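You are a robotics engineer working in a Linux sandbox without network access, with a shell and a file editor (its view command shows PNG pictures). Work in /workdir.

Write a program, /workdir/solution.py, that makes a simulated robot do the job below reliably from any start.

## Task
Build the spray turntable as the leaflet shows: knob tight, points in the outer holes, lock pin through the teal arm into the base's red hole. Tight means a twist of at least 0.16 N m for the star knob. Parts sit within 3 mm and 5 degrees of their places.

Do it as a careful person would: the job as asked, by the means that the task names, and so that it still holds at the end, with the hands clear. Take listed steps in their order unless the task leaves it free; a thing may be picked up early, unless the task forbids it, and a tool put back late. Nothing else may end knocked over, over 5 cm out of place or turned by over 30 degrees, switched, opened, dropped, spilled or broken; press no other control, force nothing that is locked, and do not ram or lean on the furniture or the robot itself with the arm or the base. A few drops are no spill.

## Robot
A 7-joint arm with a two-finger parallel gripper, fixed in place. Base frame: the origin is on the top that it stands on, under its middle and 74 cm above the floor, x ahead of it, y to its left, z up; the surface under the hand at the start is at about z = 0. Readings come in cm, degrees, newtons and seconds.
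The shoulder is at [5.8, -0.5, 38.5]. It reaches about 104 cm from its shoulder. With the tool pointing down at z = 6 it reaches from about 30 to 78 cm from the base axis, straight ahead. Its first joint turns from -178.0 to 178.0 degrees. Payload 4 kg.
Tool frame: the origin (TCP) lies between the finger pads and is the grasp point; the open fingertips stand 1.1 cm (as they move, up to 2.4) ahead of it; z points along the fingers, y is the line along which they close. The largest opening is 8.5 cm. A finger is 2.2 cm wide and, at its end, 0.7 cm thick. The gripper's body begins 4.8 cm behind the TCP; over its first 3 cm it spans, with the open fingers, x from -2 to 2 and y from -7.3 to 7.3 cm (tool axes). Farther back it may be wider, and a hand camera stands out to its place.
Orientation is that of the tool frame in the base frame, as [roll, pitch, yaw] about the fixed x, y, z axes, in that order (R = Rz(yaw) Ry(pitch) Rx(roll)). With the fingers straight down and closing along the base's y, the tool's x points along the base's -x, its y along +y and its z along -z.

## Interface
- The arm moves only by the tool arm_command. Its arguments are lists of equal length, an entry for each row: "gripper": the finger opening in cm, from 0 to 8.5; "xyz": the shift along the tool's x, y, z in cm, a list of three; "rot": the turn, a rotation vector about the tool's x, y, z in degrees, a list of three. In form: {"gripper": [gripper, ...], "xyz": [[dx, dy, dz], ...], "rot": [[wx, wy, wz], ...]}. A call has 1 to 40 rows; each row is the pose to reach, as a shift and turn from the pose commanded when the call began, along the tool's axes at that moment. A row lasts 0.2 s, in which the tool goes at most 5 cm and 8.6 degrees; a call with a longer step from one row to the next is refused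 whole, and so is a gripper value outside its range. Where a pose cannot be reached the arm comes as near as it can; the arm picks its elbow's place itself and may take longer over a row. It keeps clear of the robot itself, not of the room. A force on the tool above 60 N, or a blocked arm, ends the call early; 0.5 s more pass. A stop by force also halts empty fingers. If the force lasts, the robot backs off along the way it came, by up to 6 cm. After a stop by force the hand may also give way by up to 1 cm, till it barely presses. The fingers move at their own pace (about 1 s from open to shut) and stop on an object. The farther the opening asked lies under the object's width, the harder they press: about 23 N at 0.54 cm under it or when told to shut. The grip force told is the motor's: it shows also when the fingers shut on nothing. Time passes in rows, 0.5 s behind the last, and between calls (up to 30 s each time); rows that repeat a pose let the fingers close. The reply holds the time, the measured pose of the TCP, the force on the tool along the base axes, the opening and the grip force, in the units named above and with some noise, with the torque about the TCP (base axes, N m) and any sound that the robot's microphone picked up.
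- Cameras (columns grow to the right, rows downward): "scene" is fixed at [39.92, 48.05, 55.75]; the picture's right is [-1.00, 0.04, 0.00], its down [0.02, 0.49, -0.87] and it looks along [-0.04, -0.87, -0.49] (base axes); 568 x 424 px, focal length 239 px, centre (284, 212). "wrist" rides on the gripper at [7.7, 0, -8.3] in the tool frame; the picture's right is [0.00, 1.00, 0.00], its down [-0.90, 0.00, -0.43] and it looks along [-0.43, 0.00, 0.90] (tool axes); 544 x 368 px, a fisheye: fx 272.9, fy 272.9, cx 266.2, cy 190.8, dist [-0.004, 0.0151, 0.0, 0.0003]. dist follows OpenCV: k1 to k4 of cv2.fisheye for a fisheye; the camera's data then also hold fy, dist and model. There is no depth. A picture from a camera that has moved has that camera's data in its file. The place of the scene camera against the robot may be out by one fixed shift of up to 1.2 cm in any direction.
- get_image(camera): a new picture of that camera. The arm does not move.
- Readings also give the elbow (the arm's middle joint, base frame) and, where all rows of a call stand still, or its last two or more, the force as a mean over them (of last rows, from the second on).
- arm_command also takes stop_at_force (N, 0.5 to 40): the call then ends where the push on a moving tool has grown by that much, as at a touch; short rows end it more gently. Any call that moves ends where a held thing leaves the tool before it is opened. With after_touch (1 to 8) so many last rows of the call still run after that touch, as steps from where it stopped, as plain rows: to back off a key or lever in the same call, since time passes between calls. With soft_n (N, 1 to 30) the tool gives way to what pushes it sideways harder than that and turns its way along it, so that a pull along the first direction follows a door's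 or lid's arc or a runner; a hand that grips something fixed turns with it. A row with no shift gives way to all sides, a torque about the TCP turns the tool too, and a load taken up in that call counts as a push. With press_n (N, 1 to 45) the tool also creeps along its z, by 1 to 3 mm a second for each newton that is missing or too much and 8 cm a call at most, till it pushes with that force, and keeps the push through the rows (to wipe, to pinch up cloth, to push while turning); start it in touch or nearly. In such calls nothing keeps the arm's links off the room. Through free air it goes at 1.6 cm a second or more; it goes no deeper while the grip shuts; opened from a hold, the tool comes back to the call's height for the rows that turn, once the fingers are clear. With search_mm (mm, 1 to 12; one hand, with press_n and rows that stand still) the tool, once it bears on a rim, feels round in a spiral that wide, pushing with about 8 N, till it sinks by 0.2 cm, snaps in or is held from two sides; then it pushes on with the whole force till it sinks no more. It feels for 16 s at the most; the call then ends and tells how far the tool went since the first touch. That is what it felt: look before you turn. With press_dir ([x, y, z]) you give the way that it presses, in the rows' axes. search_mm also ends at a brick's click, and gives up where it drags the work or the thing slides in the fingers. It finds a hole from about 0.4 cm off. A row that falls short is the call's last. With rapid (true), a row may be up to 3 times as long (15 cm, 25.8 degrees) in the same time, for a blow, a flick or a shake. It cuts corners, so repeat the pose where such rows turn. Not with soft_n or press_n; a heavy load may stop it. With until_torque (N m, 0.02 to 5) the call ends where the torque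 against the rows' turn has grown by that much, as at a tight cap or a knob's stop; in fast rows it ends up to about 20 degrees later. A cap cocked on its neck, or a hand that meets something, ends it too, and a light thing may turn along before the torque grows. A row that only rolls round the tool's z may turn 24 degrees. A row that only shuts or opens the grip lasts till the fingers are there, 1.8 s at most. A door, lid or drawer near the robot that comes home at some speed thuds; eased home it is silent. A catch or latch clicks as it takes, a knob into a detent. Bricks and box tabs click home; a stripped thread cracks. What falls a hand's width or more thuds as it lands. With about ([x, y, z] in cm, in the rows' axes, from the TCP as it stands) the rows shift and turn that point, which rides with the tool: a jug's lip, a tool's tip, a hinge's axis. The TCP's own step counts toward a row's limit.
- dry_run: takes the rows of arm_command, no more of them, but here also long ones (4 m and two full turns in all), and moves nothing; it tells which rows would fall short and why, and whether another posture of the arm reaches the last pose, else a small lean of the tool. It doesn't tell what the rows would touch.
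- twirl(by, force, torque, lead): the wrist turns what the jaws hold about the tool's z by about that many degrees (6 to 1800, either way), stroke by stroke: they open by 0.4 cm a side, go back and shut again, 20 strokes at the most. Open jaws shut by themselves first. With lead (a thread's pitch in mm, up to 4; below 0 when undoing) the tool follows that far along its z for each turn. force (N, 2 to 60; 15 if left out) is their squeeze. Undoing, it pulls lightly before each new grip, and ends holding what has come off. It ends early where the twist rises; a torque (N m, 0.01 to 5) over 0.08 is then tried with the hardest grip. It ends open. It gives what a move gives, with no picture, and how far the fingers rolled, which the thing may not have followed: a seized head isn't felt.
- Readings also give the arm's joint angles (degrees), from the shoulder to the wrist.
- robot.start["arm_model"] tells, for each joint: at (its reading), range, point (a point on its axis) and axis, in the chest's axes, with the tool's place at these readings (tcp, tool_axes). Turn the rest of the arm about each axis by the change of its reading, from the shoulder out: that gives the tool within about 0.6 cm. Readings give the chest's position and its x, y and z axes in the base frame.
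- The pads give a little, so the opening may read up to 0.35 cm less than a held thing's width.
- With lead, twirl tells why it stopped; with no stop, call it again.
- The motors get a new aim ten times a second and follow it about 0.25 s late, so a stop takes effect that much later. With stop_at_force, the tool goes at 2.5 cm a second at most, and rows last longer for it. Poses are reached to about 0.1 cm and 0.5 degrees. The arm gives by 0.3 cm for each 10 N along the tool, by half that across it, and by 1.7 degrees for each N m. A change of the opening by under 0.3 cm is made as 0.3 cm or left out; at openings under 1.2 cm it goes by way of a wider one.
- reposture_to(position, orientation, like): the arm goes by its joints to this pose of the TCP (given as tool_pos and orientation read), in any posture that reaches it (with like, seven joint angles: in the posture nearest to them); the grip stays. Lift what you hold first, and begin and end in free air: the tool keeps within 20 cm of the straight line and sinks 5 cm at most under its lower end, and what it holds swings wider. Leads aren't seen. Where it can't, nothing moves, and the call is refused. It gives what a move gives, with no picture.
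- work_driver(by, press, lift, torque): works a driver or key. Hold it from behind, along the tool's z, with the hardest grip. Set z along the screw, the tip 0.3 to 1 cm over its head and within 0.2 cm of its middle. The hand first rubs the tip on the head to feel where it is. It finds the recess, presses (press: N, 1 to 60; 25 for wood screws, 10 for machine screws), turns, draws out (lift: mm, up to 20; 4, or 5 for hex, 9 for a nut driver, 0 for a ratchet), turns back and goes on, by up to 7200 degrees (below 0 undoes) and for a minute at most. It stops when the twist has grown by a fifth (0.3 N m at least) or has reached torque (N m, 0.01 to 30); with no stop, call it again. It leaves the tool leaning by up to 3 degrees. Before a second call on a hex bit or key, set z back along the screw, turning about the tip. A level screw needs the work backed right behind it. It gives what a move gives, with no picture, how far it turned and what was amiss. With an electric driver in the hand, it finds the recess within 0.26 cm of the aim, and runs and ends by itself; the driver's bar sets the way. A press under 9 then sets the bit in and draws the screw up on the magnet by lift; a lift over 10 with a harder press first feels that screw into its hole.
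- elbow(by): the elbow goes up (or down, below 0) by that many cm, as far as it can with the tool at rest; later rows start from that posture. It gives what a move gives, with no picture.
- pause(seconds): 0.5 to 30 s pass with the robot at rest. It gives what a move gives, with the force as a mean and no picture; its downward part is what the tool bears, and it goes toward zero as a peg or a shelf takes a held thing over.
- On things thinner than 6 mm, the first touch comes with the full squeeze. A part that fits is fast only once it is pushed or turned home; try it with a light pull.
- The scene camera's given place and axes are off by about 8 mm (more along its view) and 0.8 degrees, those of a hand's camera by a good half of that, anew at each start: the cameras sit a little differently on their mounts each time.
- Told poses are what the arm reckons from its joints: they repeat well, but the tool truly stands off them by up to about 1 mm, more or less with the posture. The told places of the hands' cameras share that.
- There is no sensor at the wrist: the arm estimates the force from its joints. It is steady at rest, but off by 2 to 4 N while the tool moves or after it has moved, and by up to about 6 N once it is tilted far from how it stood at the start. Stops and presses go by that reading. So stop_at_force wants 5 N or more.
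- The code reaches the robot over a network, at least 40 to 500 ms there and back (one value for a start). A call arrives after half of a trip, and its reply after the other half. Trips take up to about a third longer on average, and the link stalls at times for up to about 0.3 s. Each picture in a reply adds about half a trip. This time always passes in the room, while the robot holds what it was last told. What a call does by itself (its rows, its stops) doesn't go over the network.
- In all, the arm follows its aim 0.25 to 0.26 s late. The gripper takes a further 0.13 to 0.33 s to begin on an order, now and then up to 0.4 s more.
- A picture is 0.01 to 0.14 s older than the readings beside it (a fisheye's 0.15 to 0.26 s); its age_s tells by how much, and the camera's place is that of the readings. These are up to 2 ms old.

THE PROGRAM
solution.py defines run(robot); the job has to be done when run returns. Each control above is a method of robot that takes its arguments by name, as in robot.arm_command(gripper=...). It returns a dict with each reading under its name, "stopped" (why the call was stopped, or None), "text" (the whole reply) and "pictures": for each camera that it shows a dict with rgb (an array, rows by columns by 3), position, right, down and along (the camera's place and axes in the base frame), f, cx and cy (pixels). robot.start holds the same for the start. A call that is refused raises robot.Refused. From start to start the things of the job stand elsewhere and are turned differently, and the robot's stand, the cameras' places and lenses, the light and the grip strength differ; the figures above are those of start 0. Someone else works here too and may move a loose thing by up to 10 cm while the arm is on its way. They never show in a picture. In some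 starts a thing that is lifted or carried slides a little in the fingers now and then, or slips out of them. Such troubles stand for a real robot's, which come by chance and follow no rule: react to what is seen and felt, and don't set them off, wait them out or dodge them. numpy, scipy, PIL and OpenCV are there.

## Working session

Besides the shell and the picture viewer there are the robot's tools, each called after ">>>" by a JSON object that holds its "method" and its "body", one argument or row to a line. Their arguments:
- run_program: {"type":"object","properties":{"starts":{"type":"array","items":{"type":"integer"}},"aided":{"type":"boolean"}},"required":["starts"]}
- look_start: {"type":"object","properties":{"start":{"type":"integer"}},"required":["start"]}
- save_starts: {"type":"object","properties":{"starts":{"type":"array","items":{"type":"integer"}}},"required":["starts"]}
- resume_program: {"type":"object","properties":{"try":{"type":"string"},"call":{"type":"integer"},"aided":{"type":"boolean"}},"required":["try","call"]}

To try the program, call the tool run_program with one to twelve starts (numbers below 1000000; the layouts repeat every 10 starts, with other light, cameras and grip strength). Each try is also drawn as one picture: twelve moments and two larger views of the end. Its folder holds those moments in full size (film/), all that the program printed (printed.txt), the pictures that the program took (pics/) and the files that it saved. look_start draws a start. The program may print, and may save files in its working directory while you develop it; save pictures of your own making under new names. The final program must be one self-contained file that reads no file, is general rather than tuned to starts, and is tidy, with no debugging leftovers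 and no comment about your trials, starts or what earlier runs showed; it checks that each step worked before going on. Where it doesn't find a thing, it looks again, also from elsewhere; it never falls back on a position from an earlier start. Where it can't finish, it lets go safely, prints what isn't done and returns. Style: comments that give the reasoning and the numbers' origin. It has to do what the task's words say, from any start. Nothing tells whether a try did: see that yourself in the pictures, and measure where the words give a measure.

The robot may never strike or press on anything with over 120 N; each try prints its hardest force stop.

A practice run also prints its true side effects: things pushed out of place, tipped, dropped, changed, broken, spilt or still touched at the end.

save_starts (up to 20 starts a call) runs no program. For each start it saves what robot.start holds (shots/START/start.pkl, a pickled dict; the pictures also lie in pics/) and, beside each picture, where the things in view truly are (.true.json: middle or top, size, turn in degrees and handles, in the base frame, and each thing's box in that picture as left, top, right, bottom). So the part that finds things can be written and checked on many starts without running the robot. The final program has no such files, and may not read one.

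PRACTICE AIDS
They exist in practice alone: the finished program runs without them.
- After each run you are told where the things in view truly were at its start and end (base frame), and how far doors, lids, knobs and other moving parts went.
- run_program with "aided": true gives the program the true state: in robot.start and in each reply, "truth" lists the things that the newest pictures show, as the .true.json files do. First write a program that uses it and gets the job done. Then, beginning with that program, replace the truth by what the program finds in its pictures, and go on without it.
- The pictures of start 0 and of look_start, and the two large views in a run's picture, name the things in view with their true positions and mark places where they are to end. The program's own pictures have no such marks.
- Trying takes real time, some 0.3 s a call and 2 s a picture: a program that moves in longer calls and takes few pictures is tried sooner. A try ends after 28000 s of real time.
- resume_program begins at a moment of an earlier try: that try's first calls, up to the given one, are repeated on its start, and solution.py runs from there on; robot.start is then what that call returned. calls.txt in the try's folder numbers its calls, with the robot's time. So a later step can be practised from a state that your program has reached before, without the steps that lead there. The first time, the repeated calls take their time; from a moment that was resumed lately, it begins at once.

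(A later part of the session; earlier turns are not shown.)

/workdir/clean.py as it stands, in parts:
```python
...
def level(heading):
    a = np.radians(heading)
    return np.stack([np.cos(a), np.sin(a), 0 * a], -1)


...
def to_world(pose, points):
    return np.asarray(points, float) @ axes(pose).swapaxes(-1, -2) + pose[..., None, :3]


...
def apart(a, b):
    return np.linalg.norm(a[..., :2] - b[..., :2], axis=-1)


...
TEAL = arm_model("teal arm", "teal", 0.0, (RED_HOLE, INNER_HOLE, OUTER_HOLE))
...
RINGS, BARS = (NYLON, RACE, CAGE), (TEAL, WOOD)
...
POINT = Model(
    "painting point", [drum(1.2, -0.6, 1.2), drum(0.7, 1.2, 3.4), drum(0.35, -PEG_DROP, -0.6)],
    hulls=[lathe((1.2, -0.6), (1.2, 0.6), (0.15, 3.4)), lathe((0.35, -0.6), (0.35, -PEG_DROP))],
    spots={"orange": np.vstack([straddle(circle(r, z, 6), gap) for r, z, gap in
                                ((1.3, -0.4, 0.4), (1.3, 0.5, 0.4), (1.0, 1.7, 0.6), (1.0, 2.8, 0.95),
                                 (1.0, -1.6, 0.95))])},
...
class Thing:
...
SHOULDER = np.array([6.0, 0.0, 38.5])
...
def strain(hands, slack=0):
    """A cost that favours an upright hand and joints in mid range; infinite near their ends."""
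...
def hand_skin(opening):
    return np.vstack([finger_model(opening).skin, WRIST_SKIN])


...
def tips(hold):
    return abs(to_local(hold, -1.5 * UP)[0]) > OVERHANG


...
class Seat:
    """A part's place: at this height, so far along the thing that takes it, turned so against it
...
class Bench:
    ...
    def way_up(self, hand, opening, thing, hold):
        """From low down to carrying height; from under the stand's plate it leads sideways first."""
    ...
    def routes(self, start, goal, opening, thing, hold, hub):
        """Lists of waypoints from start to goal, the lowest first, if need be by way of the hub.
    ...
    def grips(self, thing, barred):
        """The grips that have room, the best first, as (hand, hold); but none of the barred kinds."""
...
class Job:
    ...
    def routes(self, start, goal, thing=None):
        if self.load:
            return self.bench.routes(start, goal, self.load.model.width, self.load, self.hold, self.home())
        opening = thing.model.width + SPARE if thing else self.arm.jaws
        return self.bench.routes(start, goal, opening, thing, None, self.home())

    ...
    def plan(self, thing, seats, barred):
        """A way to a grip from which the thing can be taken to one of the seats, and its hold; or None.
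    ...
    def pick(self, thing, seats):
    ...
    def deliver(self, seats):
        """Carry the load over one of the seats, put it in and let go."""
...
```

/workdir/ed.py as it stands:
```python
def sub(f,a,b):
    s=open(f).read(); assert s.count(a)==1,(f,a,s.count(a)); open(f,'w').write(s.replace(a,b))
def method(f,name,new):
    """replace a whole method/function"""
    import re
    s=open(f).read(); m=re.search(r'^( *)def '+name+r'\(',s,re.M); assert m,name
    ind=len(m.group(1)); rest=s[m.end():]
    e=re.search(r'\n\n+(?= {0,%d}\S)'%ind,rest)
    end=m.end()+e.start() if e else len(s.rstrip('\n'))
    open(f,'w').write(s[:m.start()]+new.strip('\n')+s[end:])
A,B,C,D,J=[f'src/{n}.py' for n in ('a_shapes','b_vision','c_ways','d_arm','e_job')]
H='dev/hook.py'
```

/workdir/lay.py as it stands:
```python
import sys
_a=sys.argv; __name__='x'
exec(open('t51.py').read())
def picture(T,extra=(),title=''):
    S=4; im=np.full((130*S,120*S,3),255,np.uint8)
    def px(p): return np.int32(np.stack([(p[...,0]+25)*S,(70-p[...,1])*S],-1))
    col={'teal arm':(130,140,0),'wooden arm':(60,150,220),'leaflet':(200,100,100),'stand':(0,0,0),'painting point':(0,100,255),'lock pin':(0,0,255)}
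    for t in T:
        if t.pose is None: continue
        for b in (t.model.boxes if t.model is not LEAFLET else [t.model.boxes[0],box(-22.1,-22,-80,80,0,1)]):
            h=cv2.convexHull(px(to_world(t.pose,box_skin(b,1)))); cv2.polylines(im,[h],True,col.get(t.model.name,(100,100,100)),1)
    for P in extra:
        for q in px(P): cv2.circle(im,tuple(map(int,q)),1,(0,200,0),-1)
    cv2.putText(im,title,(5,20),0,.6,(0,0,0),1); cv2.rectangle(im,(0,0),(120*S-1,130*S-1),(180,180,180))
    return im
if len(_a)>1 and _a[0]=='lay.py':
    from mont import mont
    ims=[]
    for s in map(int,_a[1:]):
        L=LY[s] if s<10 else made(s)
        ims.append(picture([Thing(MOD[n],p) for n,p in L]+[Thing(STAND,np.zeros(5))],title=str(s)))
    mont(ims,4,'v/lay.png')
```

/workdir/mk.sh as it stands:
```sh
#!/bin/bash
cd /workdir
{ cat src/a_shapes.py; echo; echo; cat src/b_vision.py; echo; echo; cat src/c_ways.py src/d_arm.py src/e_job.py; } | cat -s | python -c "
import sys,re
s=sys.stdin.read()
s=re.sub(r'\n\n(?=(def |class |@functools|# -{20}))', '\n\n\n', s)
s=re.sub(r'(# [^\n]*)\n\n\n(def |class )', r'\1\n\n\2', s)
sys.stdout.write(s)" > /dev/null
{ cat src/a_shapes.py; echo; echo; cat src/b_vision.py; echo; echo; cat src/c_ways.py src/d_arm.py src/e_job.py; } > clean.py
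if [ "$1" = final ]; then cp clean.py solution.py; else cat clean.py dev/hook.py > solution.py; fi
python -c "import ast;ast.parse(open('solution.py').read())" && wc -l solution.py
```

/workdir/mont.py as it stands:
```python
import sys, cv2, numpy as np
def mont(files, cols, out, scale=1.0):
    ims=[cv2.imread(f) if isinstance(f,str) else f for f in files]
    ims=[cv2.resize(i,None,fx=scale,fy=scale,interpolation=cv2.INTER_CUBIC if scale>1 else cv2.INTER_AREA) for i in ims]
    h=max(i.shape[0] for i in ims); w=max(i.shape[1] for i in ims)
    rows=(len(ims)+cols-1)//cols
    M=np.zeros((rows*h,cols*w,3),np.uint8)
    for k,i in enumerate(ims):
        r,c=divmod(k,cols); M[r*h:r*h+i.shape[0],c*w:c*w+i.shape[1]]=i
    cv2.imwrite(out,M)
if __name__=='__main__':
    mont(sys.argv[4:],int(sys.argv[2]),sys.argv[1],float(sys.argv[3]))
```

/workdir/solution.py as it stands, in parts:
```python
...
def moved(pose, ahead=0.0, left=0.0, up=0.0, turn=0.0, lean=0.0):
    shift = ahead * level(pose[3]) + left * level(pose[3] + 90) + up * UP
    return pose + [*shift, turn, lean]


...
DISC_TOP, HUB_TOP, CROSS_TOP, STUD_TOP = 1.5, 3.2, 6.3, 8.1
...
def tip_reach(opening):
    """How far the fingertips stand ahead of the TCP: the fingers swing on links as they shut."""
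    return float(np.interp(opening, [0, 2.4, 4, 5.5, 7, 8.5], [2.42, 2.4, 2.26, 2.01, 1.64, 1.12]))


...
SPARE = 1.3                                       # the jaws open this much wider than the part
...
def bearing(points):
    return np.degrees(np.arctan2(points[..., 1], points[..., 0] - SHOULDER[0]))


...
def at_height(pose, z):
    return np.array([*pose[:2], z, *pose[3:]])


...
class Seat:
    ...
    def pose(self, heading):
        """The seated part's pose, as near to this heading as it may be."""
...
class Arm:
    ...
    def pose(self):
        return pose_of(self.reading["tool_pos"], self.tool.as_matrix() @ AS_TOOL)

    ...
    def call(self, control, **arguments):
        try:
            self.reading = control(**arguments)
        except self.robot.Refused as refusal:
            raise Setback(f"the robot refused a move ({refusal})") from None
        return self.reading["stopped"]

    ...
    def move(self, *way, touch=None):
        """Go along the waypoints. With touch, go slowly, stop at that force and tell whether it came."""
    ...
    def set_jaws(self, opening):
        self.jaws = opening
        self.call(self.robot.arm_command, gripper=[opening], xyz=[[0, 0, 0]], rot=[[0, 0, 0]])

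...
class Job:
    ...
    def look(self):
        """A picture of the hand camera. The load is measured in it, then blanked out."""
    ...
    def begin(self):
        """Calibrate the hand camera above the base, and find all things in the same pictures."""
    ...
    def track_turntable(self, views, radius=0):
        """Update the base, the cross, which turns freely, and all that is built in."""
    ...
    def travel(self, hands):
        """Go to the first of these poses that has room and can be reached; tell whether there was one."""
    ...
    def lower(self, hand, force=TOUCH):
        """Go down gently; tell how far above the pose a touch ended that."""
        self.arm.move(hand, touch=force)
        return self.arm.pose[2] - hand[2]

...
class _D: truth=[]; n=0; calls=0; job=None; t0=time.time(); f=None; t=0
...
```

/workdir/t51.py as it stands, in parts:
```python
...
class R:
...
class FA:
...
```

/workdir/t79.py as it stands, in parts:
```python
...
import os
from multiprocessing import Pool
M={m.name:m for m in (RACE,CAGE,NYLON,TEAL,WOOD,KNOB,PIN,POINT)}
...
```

View /workdir/v/lay.png

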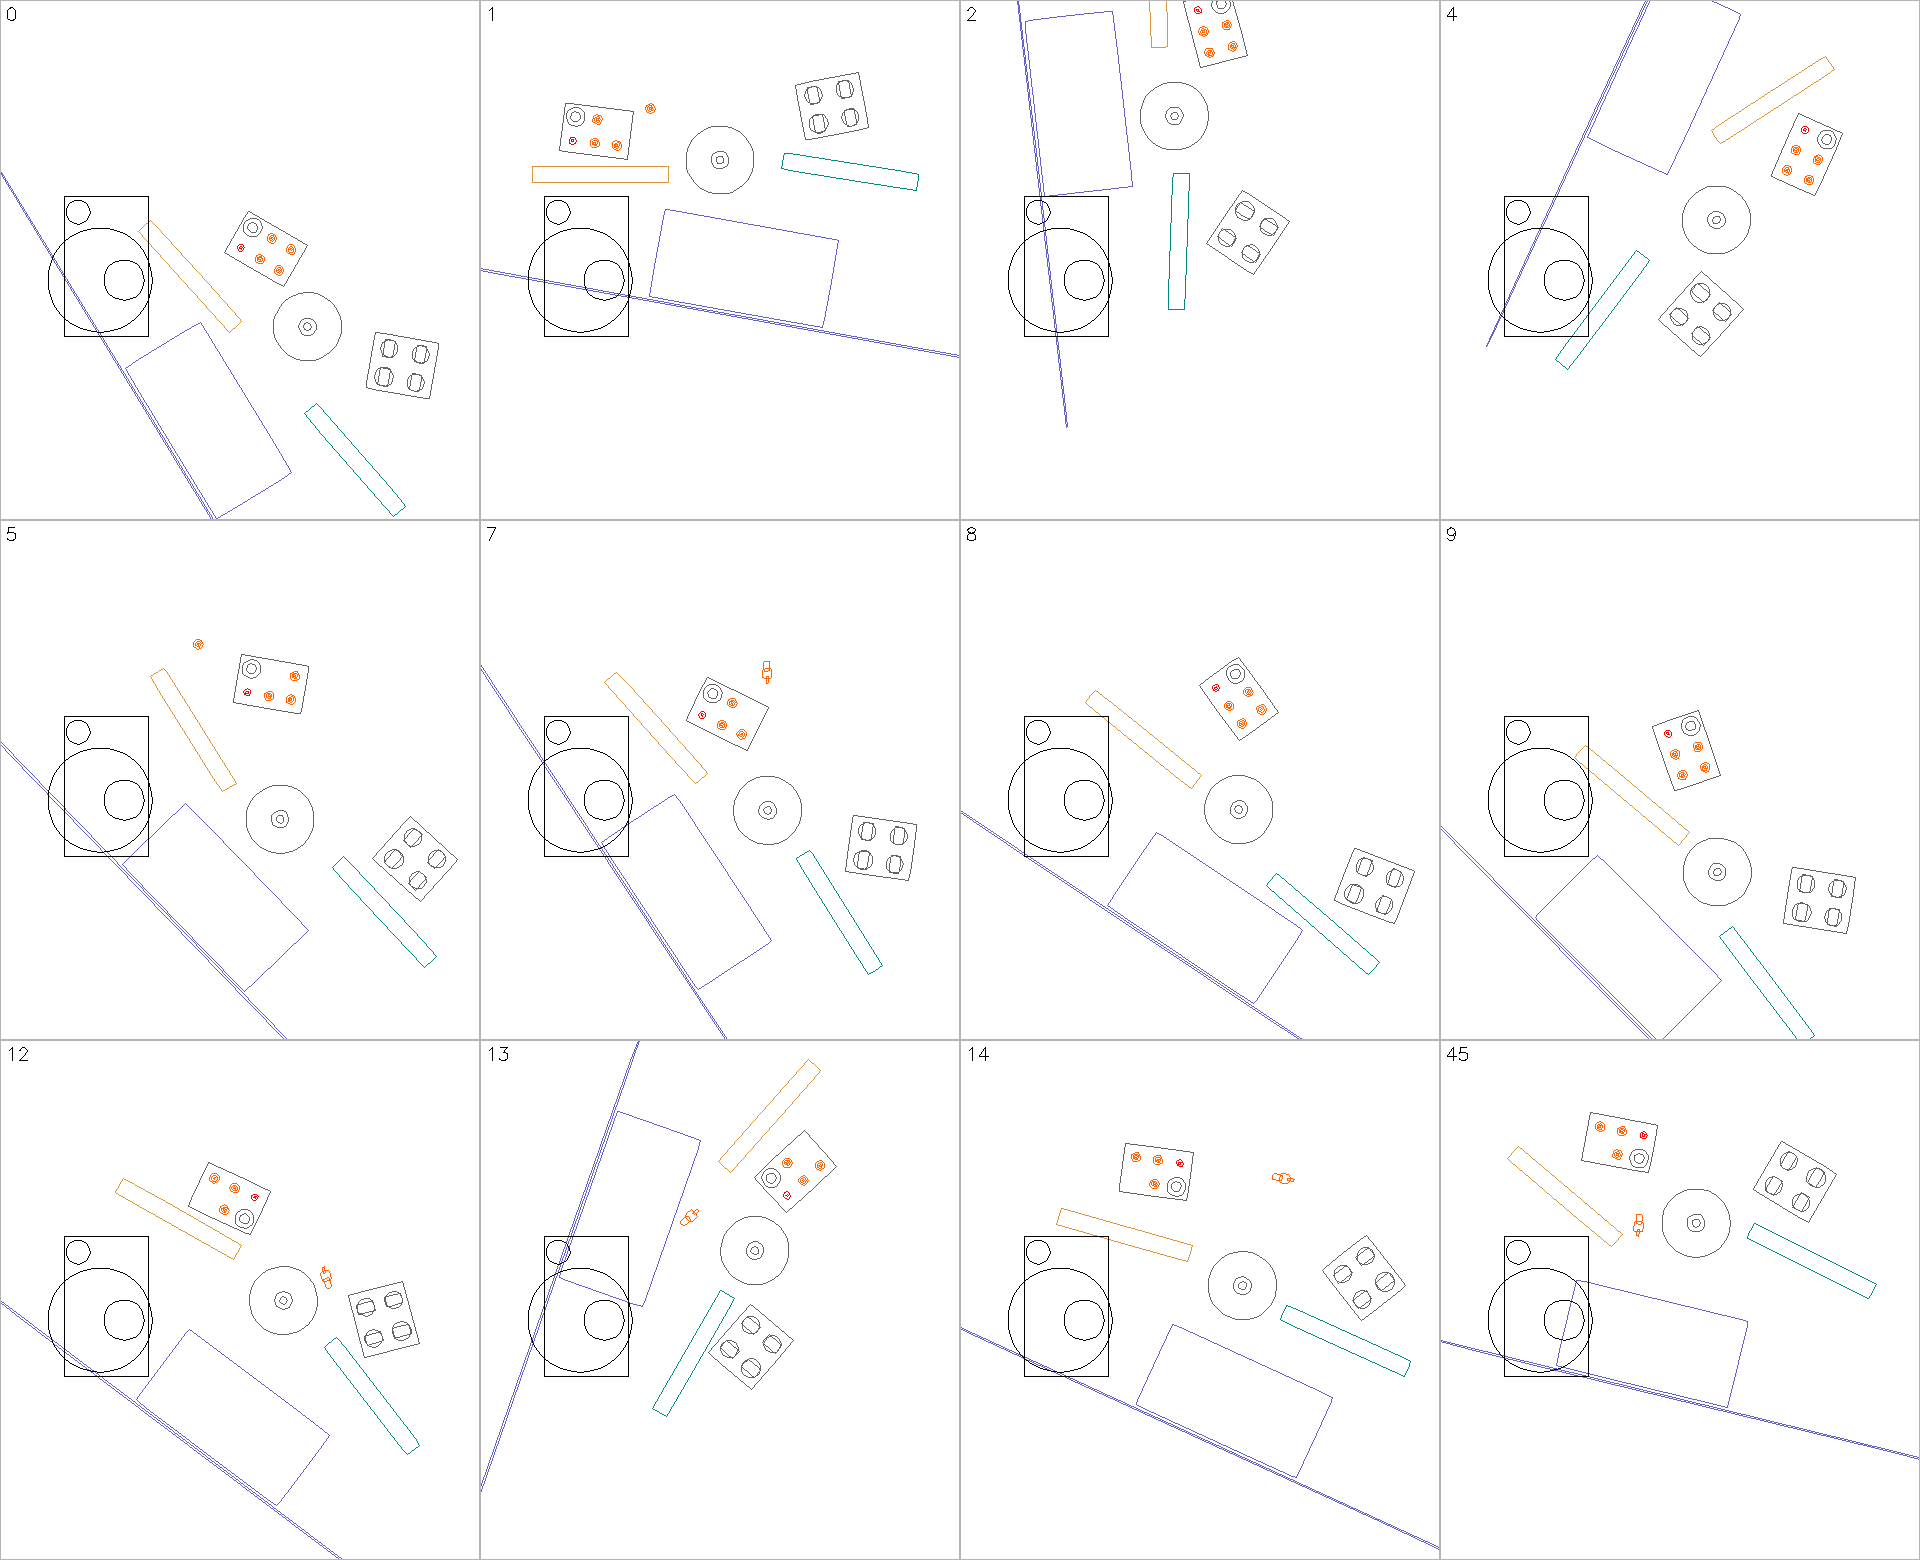

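```bash
cd /workdir; sed -i "s/^from multiprocessing import Pool/from multiprocessing import Pool; __name__='__main__'/" t90.py; export OMP_NUM_THREADS=1 OPENBLAS_NUM_THREADS=1; timeout 570 python3 t90.py 10 90 > o1.txt 2>&1; grep -c layout o1.txt; grep -B3 -e FAIL -e NOPARK -e Error o1.txt | cut -c1-200
```

```text
44
   park painting point 1 [ 56.9  50.1   1.3 212.3 111. ] -> [ 58.   48.4   1.3 320.3 111. ] pick [ 56.9  50.1   3.3 392.3   0. ] hold [   0.    -1.9 -111. ] off -0.4 6 21.2s
layout 22 61s
   TIMEOUT
   FAIL painting point 1 [ 46.3  37.4   1.3 156.4 111. ] 60.0s hand [46.4 22.9 13.  15.   5. ]
layout 25 11s
   push None
   FAIL star knob [ 50.1  36.1   4.6 -70.8   0. ] 9.0s hand [37.6 24.4 12.7 45.   0. ]
layout 24 62s
   NOPARK painting point 1 [ 34.1  12.8   1.3  96.3 111. ] [array([ 34.6,   8.8,   1.3,  96.3, 111. ]), array([ 32.5,   9.1,   1.3,  96.3, 111. ])]
   TIMEOUT
   FAIL painting point 1 [ 34.1  12.8   1.3  96.3 111. ] 60.0s hand [45.7  0.6 12.9 30.   0. ]
layout 26 48s
   NOPARK painting point 1 [ 61.7  46.9   1.3 160.3 111. ] [array([ 61.7,  46.9,   1.3, 112.3, 111. ]), array([ 61.3,  48.8,   1.3, 112.3, 111. ])]
   push (array([58.2, 43.4,  8.7, 45. , 15. ]), array([59.3, 44.5,  2.9, 45. , 15. ]), array([62.4, 47.6,  2.9, 45. , 15. ]))
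   FAIL painting point 1 [ 61.7  46.9   1.3 160.3 111. ] 46.2s hand [36.4 23.3 13.  30.   5. ]
layout 28 9s
   park wooden arm [ 12.6  18.6   0.9 -47.9   0. ] -> [ 13.9  22.4   0.9 -47.9   0. ] pick [  3.9  28.3   2.7 -47.9  10. ] hold [ 12.6  -4.1 -10. ] off -12.8 6 2.5s
layout 29 32s
   NOPARK painting point 1 [ 25.8  71.5   1.3 243.1 111. ] [array([ 24.1,  72.4,   1.3, 147.1, 111. ]), array([ 24.1,  72.4,   1.3, 135.1, 111. ])]
   push (array([24.4, 66. ,  8.7, 75. , 15. ]), array([24.8, 67.5,  2.9, 75. , 15. ]), array([25.9, 71.8,  2.9, 75. , 15. ]))
   FAIL painting point 1 [ 25.8  71.5   1.3 243.1 111. ] 30.3s hand [28.8 32.1 12.9 90.   0. ]
layout 27 62s
   TIMEOUT
   FAIL painting point 1 [ 48.3  40.5   1.3  70.  111. ] 60.0s hand [45.3 25.  12.9 15.   0. ]
layout 31 7s
   NOPARK wooden arm [ 18.8   7.4   0.9 -37.    0. ] [array([ 18. ,   9.2,   0.9, -37. ,   0. ]), array([ 20.6,   8.2,   0.9, -37. ,   0. ])]
   push (array([ 18. ,   5.2,   8. ,  45. , -30. ]), array([ 15.9,   3.1,   2.8,  45. , -30. ]), array([ 20.4,   7.6,   2.8,  45. , -30. ]))
   FAIL wooden arm [ 18.8   7.4   0.9 -37.    0. ] 5.5s hand [ 45.5   2.9  12.  315.7   0. ]
--
   park painting point 1 [ 49.1  50.6   1.3  50.7 111. ] -> [ 49.4  52.5   1.3  74.7 111. ] pick [48.8 50.2  3.3 50.7 25. ] hold [-0.5 -1.9 86. ] off 0.5 6 29.1s
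layout 36 11s
   push None
   FAIL star knob [ 39.    9.8   4.6 -66.6   0. ] 9.5s hand [51.   0.6 12.7  0.   5. ]
layout 34 61s
   TIMEOUT
   FAIL painting point 1 [ 44.2  46.2   1.3 187.  111. ] 60.0s hand [30.2 38.4 12.9  0.   0. ]
layout 38 31s
   park painting point 1 [ 46.6  56.2   1.3 219.3 111. ] -> [ 44.6  55.9   1.3 159.3 111. ] pick [ 46.6  56.2   3.3 399.3   0. ] hold [   0.    -1.9 -111. ] off -0.4 6 27.8s
layout 37 62s
   NOPARK painting point 1 [ 27.8  23.4   1.3 178.8 111. ] [array([ 21.8,  23.5,   1.3, 178.8, 111. ]), array([ 22.5,  20.5,   1.3, 190.8, 111. ])]
   TIMEOUT
   FAIL painting point 1 [ 27.8  23.4   1.3 178.8 111. ] 60.0s hand [44.6 25.8 12.9 45.   0. ]
--
layout 44 3s
layout 45 61s
   TIMEOUT
   FAIL painting point 1 [ 23.8  23.6   1.3 285.7 111. ] 60.0s hand [38.2 29.7 12.9 60.   0. ]
```

```bash
cd /workdir; ls v/fail_*.png; python3 mont.py v/lay.png 4 1 v/fail_*.png
```

```text
v/fail_22.png
v/fail_24.png
v/fail_25.png
v/fail_26.png
v/fail_27.png
v/fail_29.png
v/fail_31.png
v/fail_34.png
v/fail_36.png
v/fail_37.png
v/fail_45.png
```

View /workdir/v/lay.png

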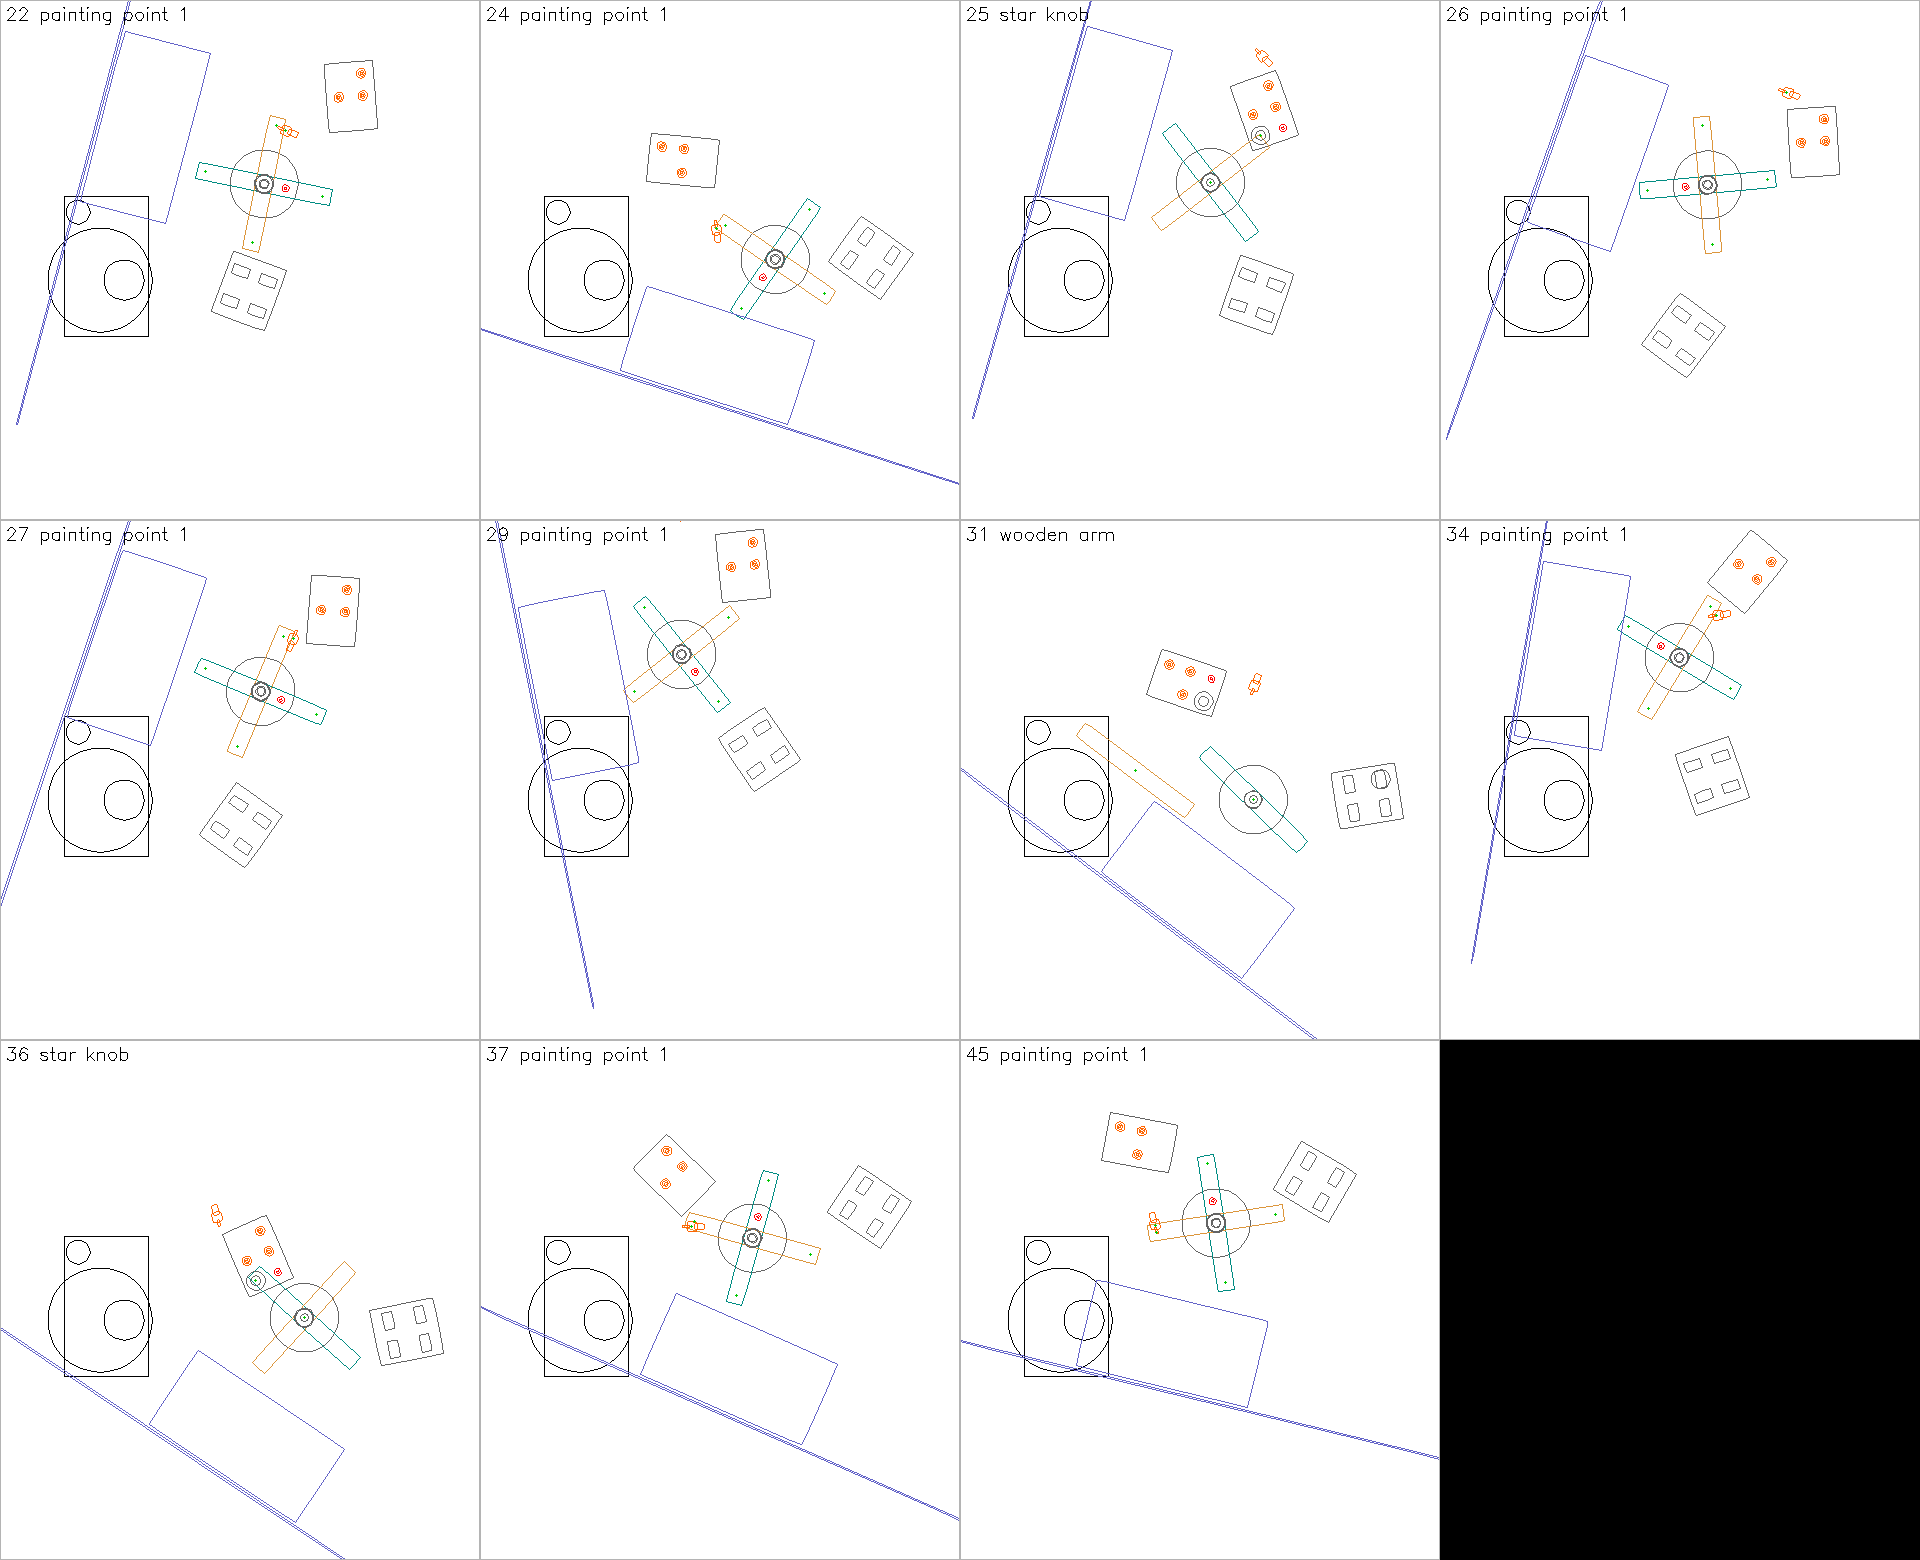

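```bash
cd /workdir; cat > dev/bturn.py <<'E'

def _build(self):
    self.begin(); arm=self.arm
    arm.jaws=4.4+SPARE
    grip=np.array([*self.base.pose[:2],DISC_TOP+0.3+tip_reach(4.4),bearing(self.base.pose),0])
    print(self.travel([at_height(grip,13)]))
    self.track_turntable([self.look()]); grip[:2]=self.base.pose[:2]
    arm.move(at_height(grip,13))
    print('low',self.lower(grip,10)); arm.set_jaws(0); print('width',arm.opening,self.base.pose)
    goal=moved(arm.pose,2.5,0,0.1,20)
    rows=arm.rows(np.vstack([np.linspace(arm.pose,goal,12)[1:],goal,goal]))
    r=arm.call(arm.robot.arm_command,**rows,stop_at_force=20,until_torque=0.6)
    print(arm.reading['text'])
    arm.set_jaws(4.4+SPARE); arm.move(at_height(arm.pose,13)); self.look()
    print([t for t in _D.truth if 'base' in t['name']])
Job.build=_build
E
./mk.sh; cat dev/bturn.py >> solution.py
```

```text
1843 solution.py
```

>>> {"method": "run_program", "body": {
  "starts": [22],
  "aided": true
}}

```text
start 22: the program ran to its end; ended at 72 s after 30 calls; force stops 0; side effects: none; picture: runs/035_start22/film.png
truly, at the start (base frame, cm): turntable base middle [28.6, 41.0, 4.1], turned 13.0 degrees; bearing race middle [47.7, 6.6, 1.8], turned 56.0 degrees; roller cage middle [41.7, 10.6, 1.9], turned 56.0 degrees; bearing race middle [52.2, 13.3, 1.8], turned 56.0 degrees; lower cross arm middle [29.7, 9.6, 0.9], turned 88.0 degrees; upper cross arm middle [24.4, 75.2, 0.9], turned 92.0 degrees; nylon washer middle [46.2, 17.3, 1.8], turned 56.0 degrees; lock pin middle [34.5, 67.4, 4.4], turned 105.0 degrees; painting point middle [43.2, 58.4, 3.7], turned 105.0 degrees; painting point middle [37.4, 56.8, 3.7], turned 105.0 degrees; painting point middle [41.7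, 63.7, 3.7], turned 105.0 degrees; painting point middle [35.9, 62.1, 3.7], turned 105.0 degrees; star knob middle [40.3, 69.0, 3.8], turned 105.0 degrees; bearing board middle [47.0, 11.9, 0.8], turned 56.0 degrees
truly, at the end (base frame, cm): turntable base middle [28.6, 41.0, 4.1], turned 13.0 degrees; bearing race middle [47.7, 6.6, 1.8], turned 56.0 degrees; roller cage middle [41.7, 10.6, 1.9], turned 56.0 degrees; bearing race middle [52.2, 13.3, 1.8], turned 56.0 degrees; lower cross arm middle [29.7, 9.6, 0.9], turned 88.0 degrees; upper cross arm middle [24.4, 75.2, 0.9], turned 92.0 degrees; nylon washer middle [46.2, 17.3, 1.8], turned 56.0 degrees; lock pin middle [34.5, 67.4, 4.4], turned 105.0 degrees; painting point middle [43.2, 58.4, 3.7], turned 105.0 degrees; painting point middle [37.4, 56.8, 3.7], turned 105.0 degrees; painting point middle [41.7, 63.7, 3.7], turned 105.0 degrees; painting point middle [35.9, 62.1, 3.7], turned 105.0 degrees; star knob middle [40.3, 69.0, 3.8], turned 105.0 degrees; leaflet middle [5.0, 44.3, 13.3], turned 94.0 degrees; point block middle [38.8, 62.9, 1.2], turned 105.0 degrees
True
low 0.006666666666666821
width 4.9 [28.65 41.03 -0.   12.97  0.  ]
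time_s: 61.1
tool_pos: [28.82, 41.64, 4.17]
orientation: [-179.5, 1.6, 73.7]
contact_force: [-3.9, 2.4, 0.4]
moment: [-0.23, -0.59, -0.07]
opening: 4.75
finger_force: 20.7
joint angles: [56.0, 54.7, -7.9, 98.6, 13.0, 29.2, 1.5]
elbow: [25.61, 28.1, 62.9]
joints allow a turn about the tool's z of: [240.0, -220.0]
chest position: [0.0, 0.0, 38.46]
chest axes: [[1.0, 0.0, 0.0], [0.0, 1.0, 0.0], [0.0, 0.0, 1.0]]
stopped in row 8: the force on the tool changed by as much as was asked; the commanded pose now lies on the row's line, as far along as the tool got
[{'name': 'turntable base', 'centre': [28.6, 41.0, 4.1], 'size': [17.0, 17.0, 8.1], 'yaw': 13.0, 'tilt': 0, 'foot_top_z': [0.0, 8.1]}]
Not done: lower bearing race, roller cage, upper bearing race, teal arm, wooden arm, nylon washer, star knob, tightening the knob, lock pin, painting point 1, painting point 2, painting point 3, painting point 4.
real 85
```

```bash
cd /workdir; cat > t91.py <<'E'
import sys
_args=sys.argv; sys.argv=['x']
exec(open('lay.py').read())
def load(s):
    T,hand,name,k,_=pickle.load(open(f'v/fail_{s}.pkl','rb'))
    j=Job(R()); j.arm=FA(); j.arm.pose=hand
    for t,(n,p,seat) in zip(j.bench.things,T):
        t.pose=p; t.seat=Seat(j.base,p[2],0) if seat else None
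    return j,j.bench.things[k],j.steps[name].args[1]
E
cat > t92.py <<'E'
exec(open('t91.py').read())
print(len(hand_skin(2.4)),len(TEAL.skin),len(POINT.skin))
for s in (26,29,31):
    j,t,seats=load(s); print(s,t.pose,'r',apart(t.pose,SHOULDER))
    G=list(j.bench.grips(t,()))
    print(len(G))
    for hand,hold in G[:: max(len(G)//8,1)]:
        print('  ',hand,hold,'strain %.0f'%strain(hand),'tips',tips(hold),'approach',any(j.routes(j.arm.pose,hand,t)),'up',bool(j.bench.way_up(hand,t.model.width,t,hold)))
E
timeout 300 python3 t92.py
```

```text
708 214 46
26 [ 61.7  46.9   1.3 160.3 111. ] r 72.79775939269742
80
   [ 61.5  46.9   3.3 340.3   5. ] [   0.     0.    -1.9    0.  -116. ] strain 16 tips False approach True up True
   [ 61.4  47.    3.3 160.3 -10. ] [  0.    0.   -1.9   0.  121. ] strain 26 tips False approach True up True
   [ 61.4  47.    3.4 160.3 -10. ] [  0.    0.   -2.1   0.  121. ] strain 25 tips False approach True up True
   [ 61.3  47.    3.5 160.3 -10. ] [  0.    0.   -2.2   0.  121. ] strain 25 tips False approach True up True
   [ 61.5  47.    3.5 340.3  15. ] [  -0.3    0.    -2.2    0.  -126. ] strain 24 tips False approach True up True
   [ 61.1  47.1   3.6 160.3 -15. ] [  0.    0.   -2.3   0.  126. ] strain 33 tips False approach True up True
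   [ 61.   47.1   3.4 160.3 -20. ] [  0.    0.   -2.2   0.  131. ] strain 41 tips False approach True up True
   [ 60.9  47.2   3.2 160.3 -25. ] [  0.    0.   -2.1   0.  136. ] strain 50 tips False approach True up True
29 [ 25.8  71.5   1.3 243.1 111. ] r 74.23743866890852
40
   [ 25.8  71.4   3.3 423.1   5. ] [   0.     0.    -1.9    0.  -116. ] strain 13 tips False approach True up True
   [ 25.7  71.2   3.3 423.1  10. ] [   0.     0.    -1.9    0.  -121. ] strain 12 tips False approach True up True
   [ 25.7  71.4   3.6 423.1   5. ] [   0.     0.    -2.3    0.  -116. ] strain 13 tips False approach True up True
   [ 25.7  71.2   3.5 423.1  10. ] [   0.     0.    -2.2    0.  -121. ] strain 12 tips False approach True up True
   [ 25.7  71.3   3.5 423.1  15. ] [  -0.3    0.    -2.2    0.  -126. ] strain 20 tips False approach True up True
   [ 25.6  71.    3.6 423.1  15. ] [   0.     0.    -2.3    0.  -126. ] strain 20 tips False approach True up True
   [ 25.6  71.2   3.3 423.1  25. ] [  -0.5    0.    -1.9    0.  -136. ] strain 38 tips False approach True up True
   [ 25.4  70.7   3.2 423.1  25. ] [   0.     0.    -2.1    0.  -136. ] strain 38 tips False approach True up True
31 [ 18.8   7.4   0.9 -37.    0. ] r 14.770894891587671
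2
   [ 16.3   9.2   2.7 143.   40. ] [ -3.5   0.    0.6   0.  -40. ] strain 94 tips False approach False up False
   [ 16.4   9.2   2.8 143.   40. ] [ -3.5   0.    0.4   0.  -40. ] strain 94 tips False approach False up False
```

```bash
cd /workdir; cat > e3.py <<'E'
from ed import *
method(C,'berths','''    def berths(self, thing, base):
        """Free places on the table for a part, the best first. An arm may have to be dragged, so it
        stays near. A small part goes clear of the cross, to where the hand moves most freely."""
        here, skin = thing.pose, thing.model.skin
        height, lean = min((rest[:2] for rest in thing.model.rests if rest[2] == 0),
                           key=lambda rest: abs(rest[1] - abs(here[4])))
        if thing.model in BARS:
            rest = np.array([*here[:2], height, here[3], 0])
            shifts = [(0, 0)] + [length * level(side)[:2]
                                 for length in (2, 4, 6, 9, 12, 17, 24) for side in range(0, 360, 30)]
            poses = np.array([moved(rest, *shift, turn=turn) for shift in shifts for turn in range(-180, 180, 12)])
            costs = np.linalg.norm(to_world(poses, skin) - to_world(here, skin), axis=-1).max(1)
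        else:
            # A part that lies is best taken with its top towards the robot's far side.
            options = np.array(list(itertools.product(range(33, 62, 7), range(-90, 91, 10), range(-90, 91, 45))))
            out, side, turn = (options + [0, bearing(base), 0]).T
            poses = np.column_stack([(SHOULDER + out[:, None] * level(side))[:, :2], 0 * out + height,
                                     side + turn + 180, 0 * out + lean])
            costs = apart(poses, here) + np.abs(out - 44) + np.abs(turn) / 4 + 1000 * (apart(poses, base) < 23)
        for pose in poses[np.argsort(costs)]:
            way = np.linspace(pose, rest, 8) if thing.model in BARS else pose[None]
            gaps = self.gaps(way, skin, thing)[:, 1:]
            if gaps[0].min() > (0.7 if thing.model in BARS else 1.4) and gaps.min() > -0.05:
                yield pose
''')
method(J,'berths','''    def park(self, thing, seats=()):
        """Move a part to a free place on the table; with seats, to one from which it can be taken
        to one of them. Tell whether there was such a place, and a way to it."""
        here, barred, berths = thing.pose, set(), []
        for pose in itertools.islice(self.bench.berths(thing, self.base.pose), 900):
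            thing.pose = pose
            if not seats or self.plan(thing, seats, barred):
                berths.append(Seat(Thing(None, pose), pose[2], -0.5, 0.3, turn=0))
                thing.pose = here
                if len(berths) % 6 == 0 and self.plan(thing, berths[-6:], set()) or len(berths) == 30:
                    break
            thing.pose = here
        if not (berths and self.plan(thing, berths[-6:], set())):
            return False
        self.pick(thing, berths[-6:])
        self.deliver(berths[-6:])
        return True
''')
E
grep -n "berths" src/*.py dev/hook.py
```

```text
src/c_ways.py:289:    def berths(self, thing):
src/e_job.py:378:    def berths(self, thing, seats):
src/e_job.py:380:        here, barred, berths = thing.pose, set(), []
src/e_job.py:382:            for pose in itertools.islice(self.bench.berths(thing), 900):
src/e_job.py:385:                    berths.append(Seat(Thing(None, pose), pose[2], -0.5, 0.3, turn=0))
src/e_job.py:387:                if len(berths) == 6:
src/e_job.py:389:        return berths
src/e_job.py:602:                berths = self.berths(thing, seats)
src/e_job.py:603:                if not berths:
src/e_job.py:605:                self.pick(thing, berths)
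src/e_job.py:606:                self.deliver(berths)
dev/hook.py:45:        if r is None and name=='plan' or r==[] and name=='berths' if not isinstance(r,(np.ndarray,np.generic)) else False: return r
dev/hook.py:53:_wrap(Job,'berths',lambda s,r,t,*a:f'{[b.anchor.pose for b in r]}')
```

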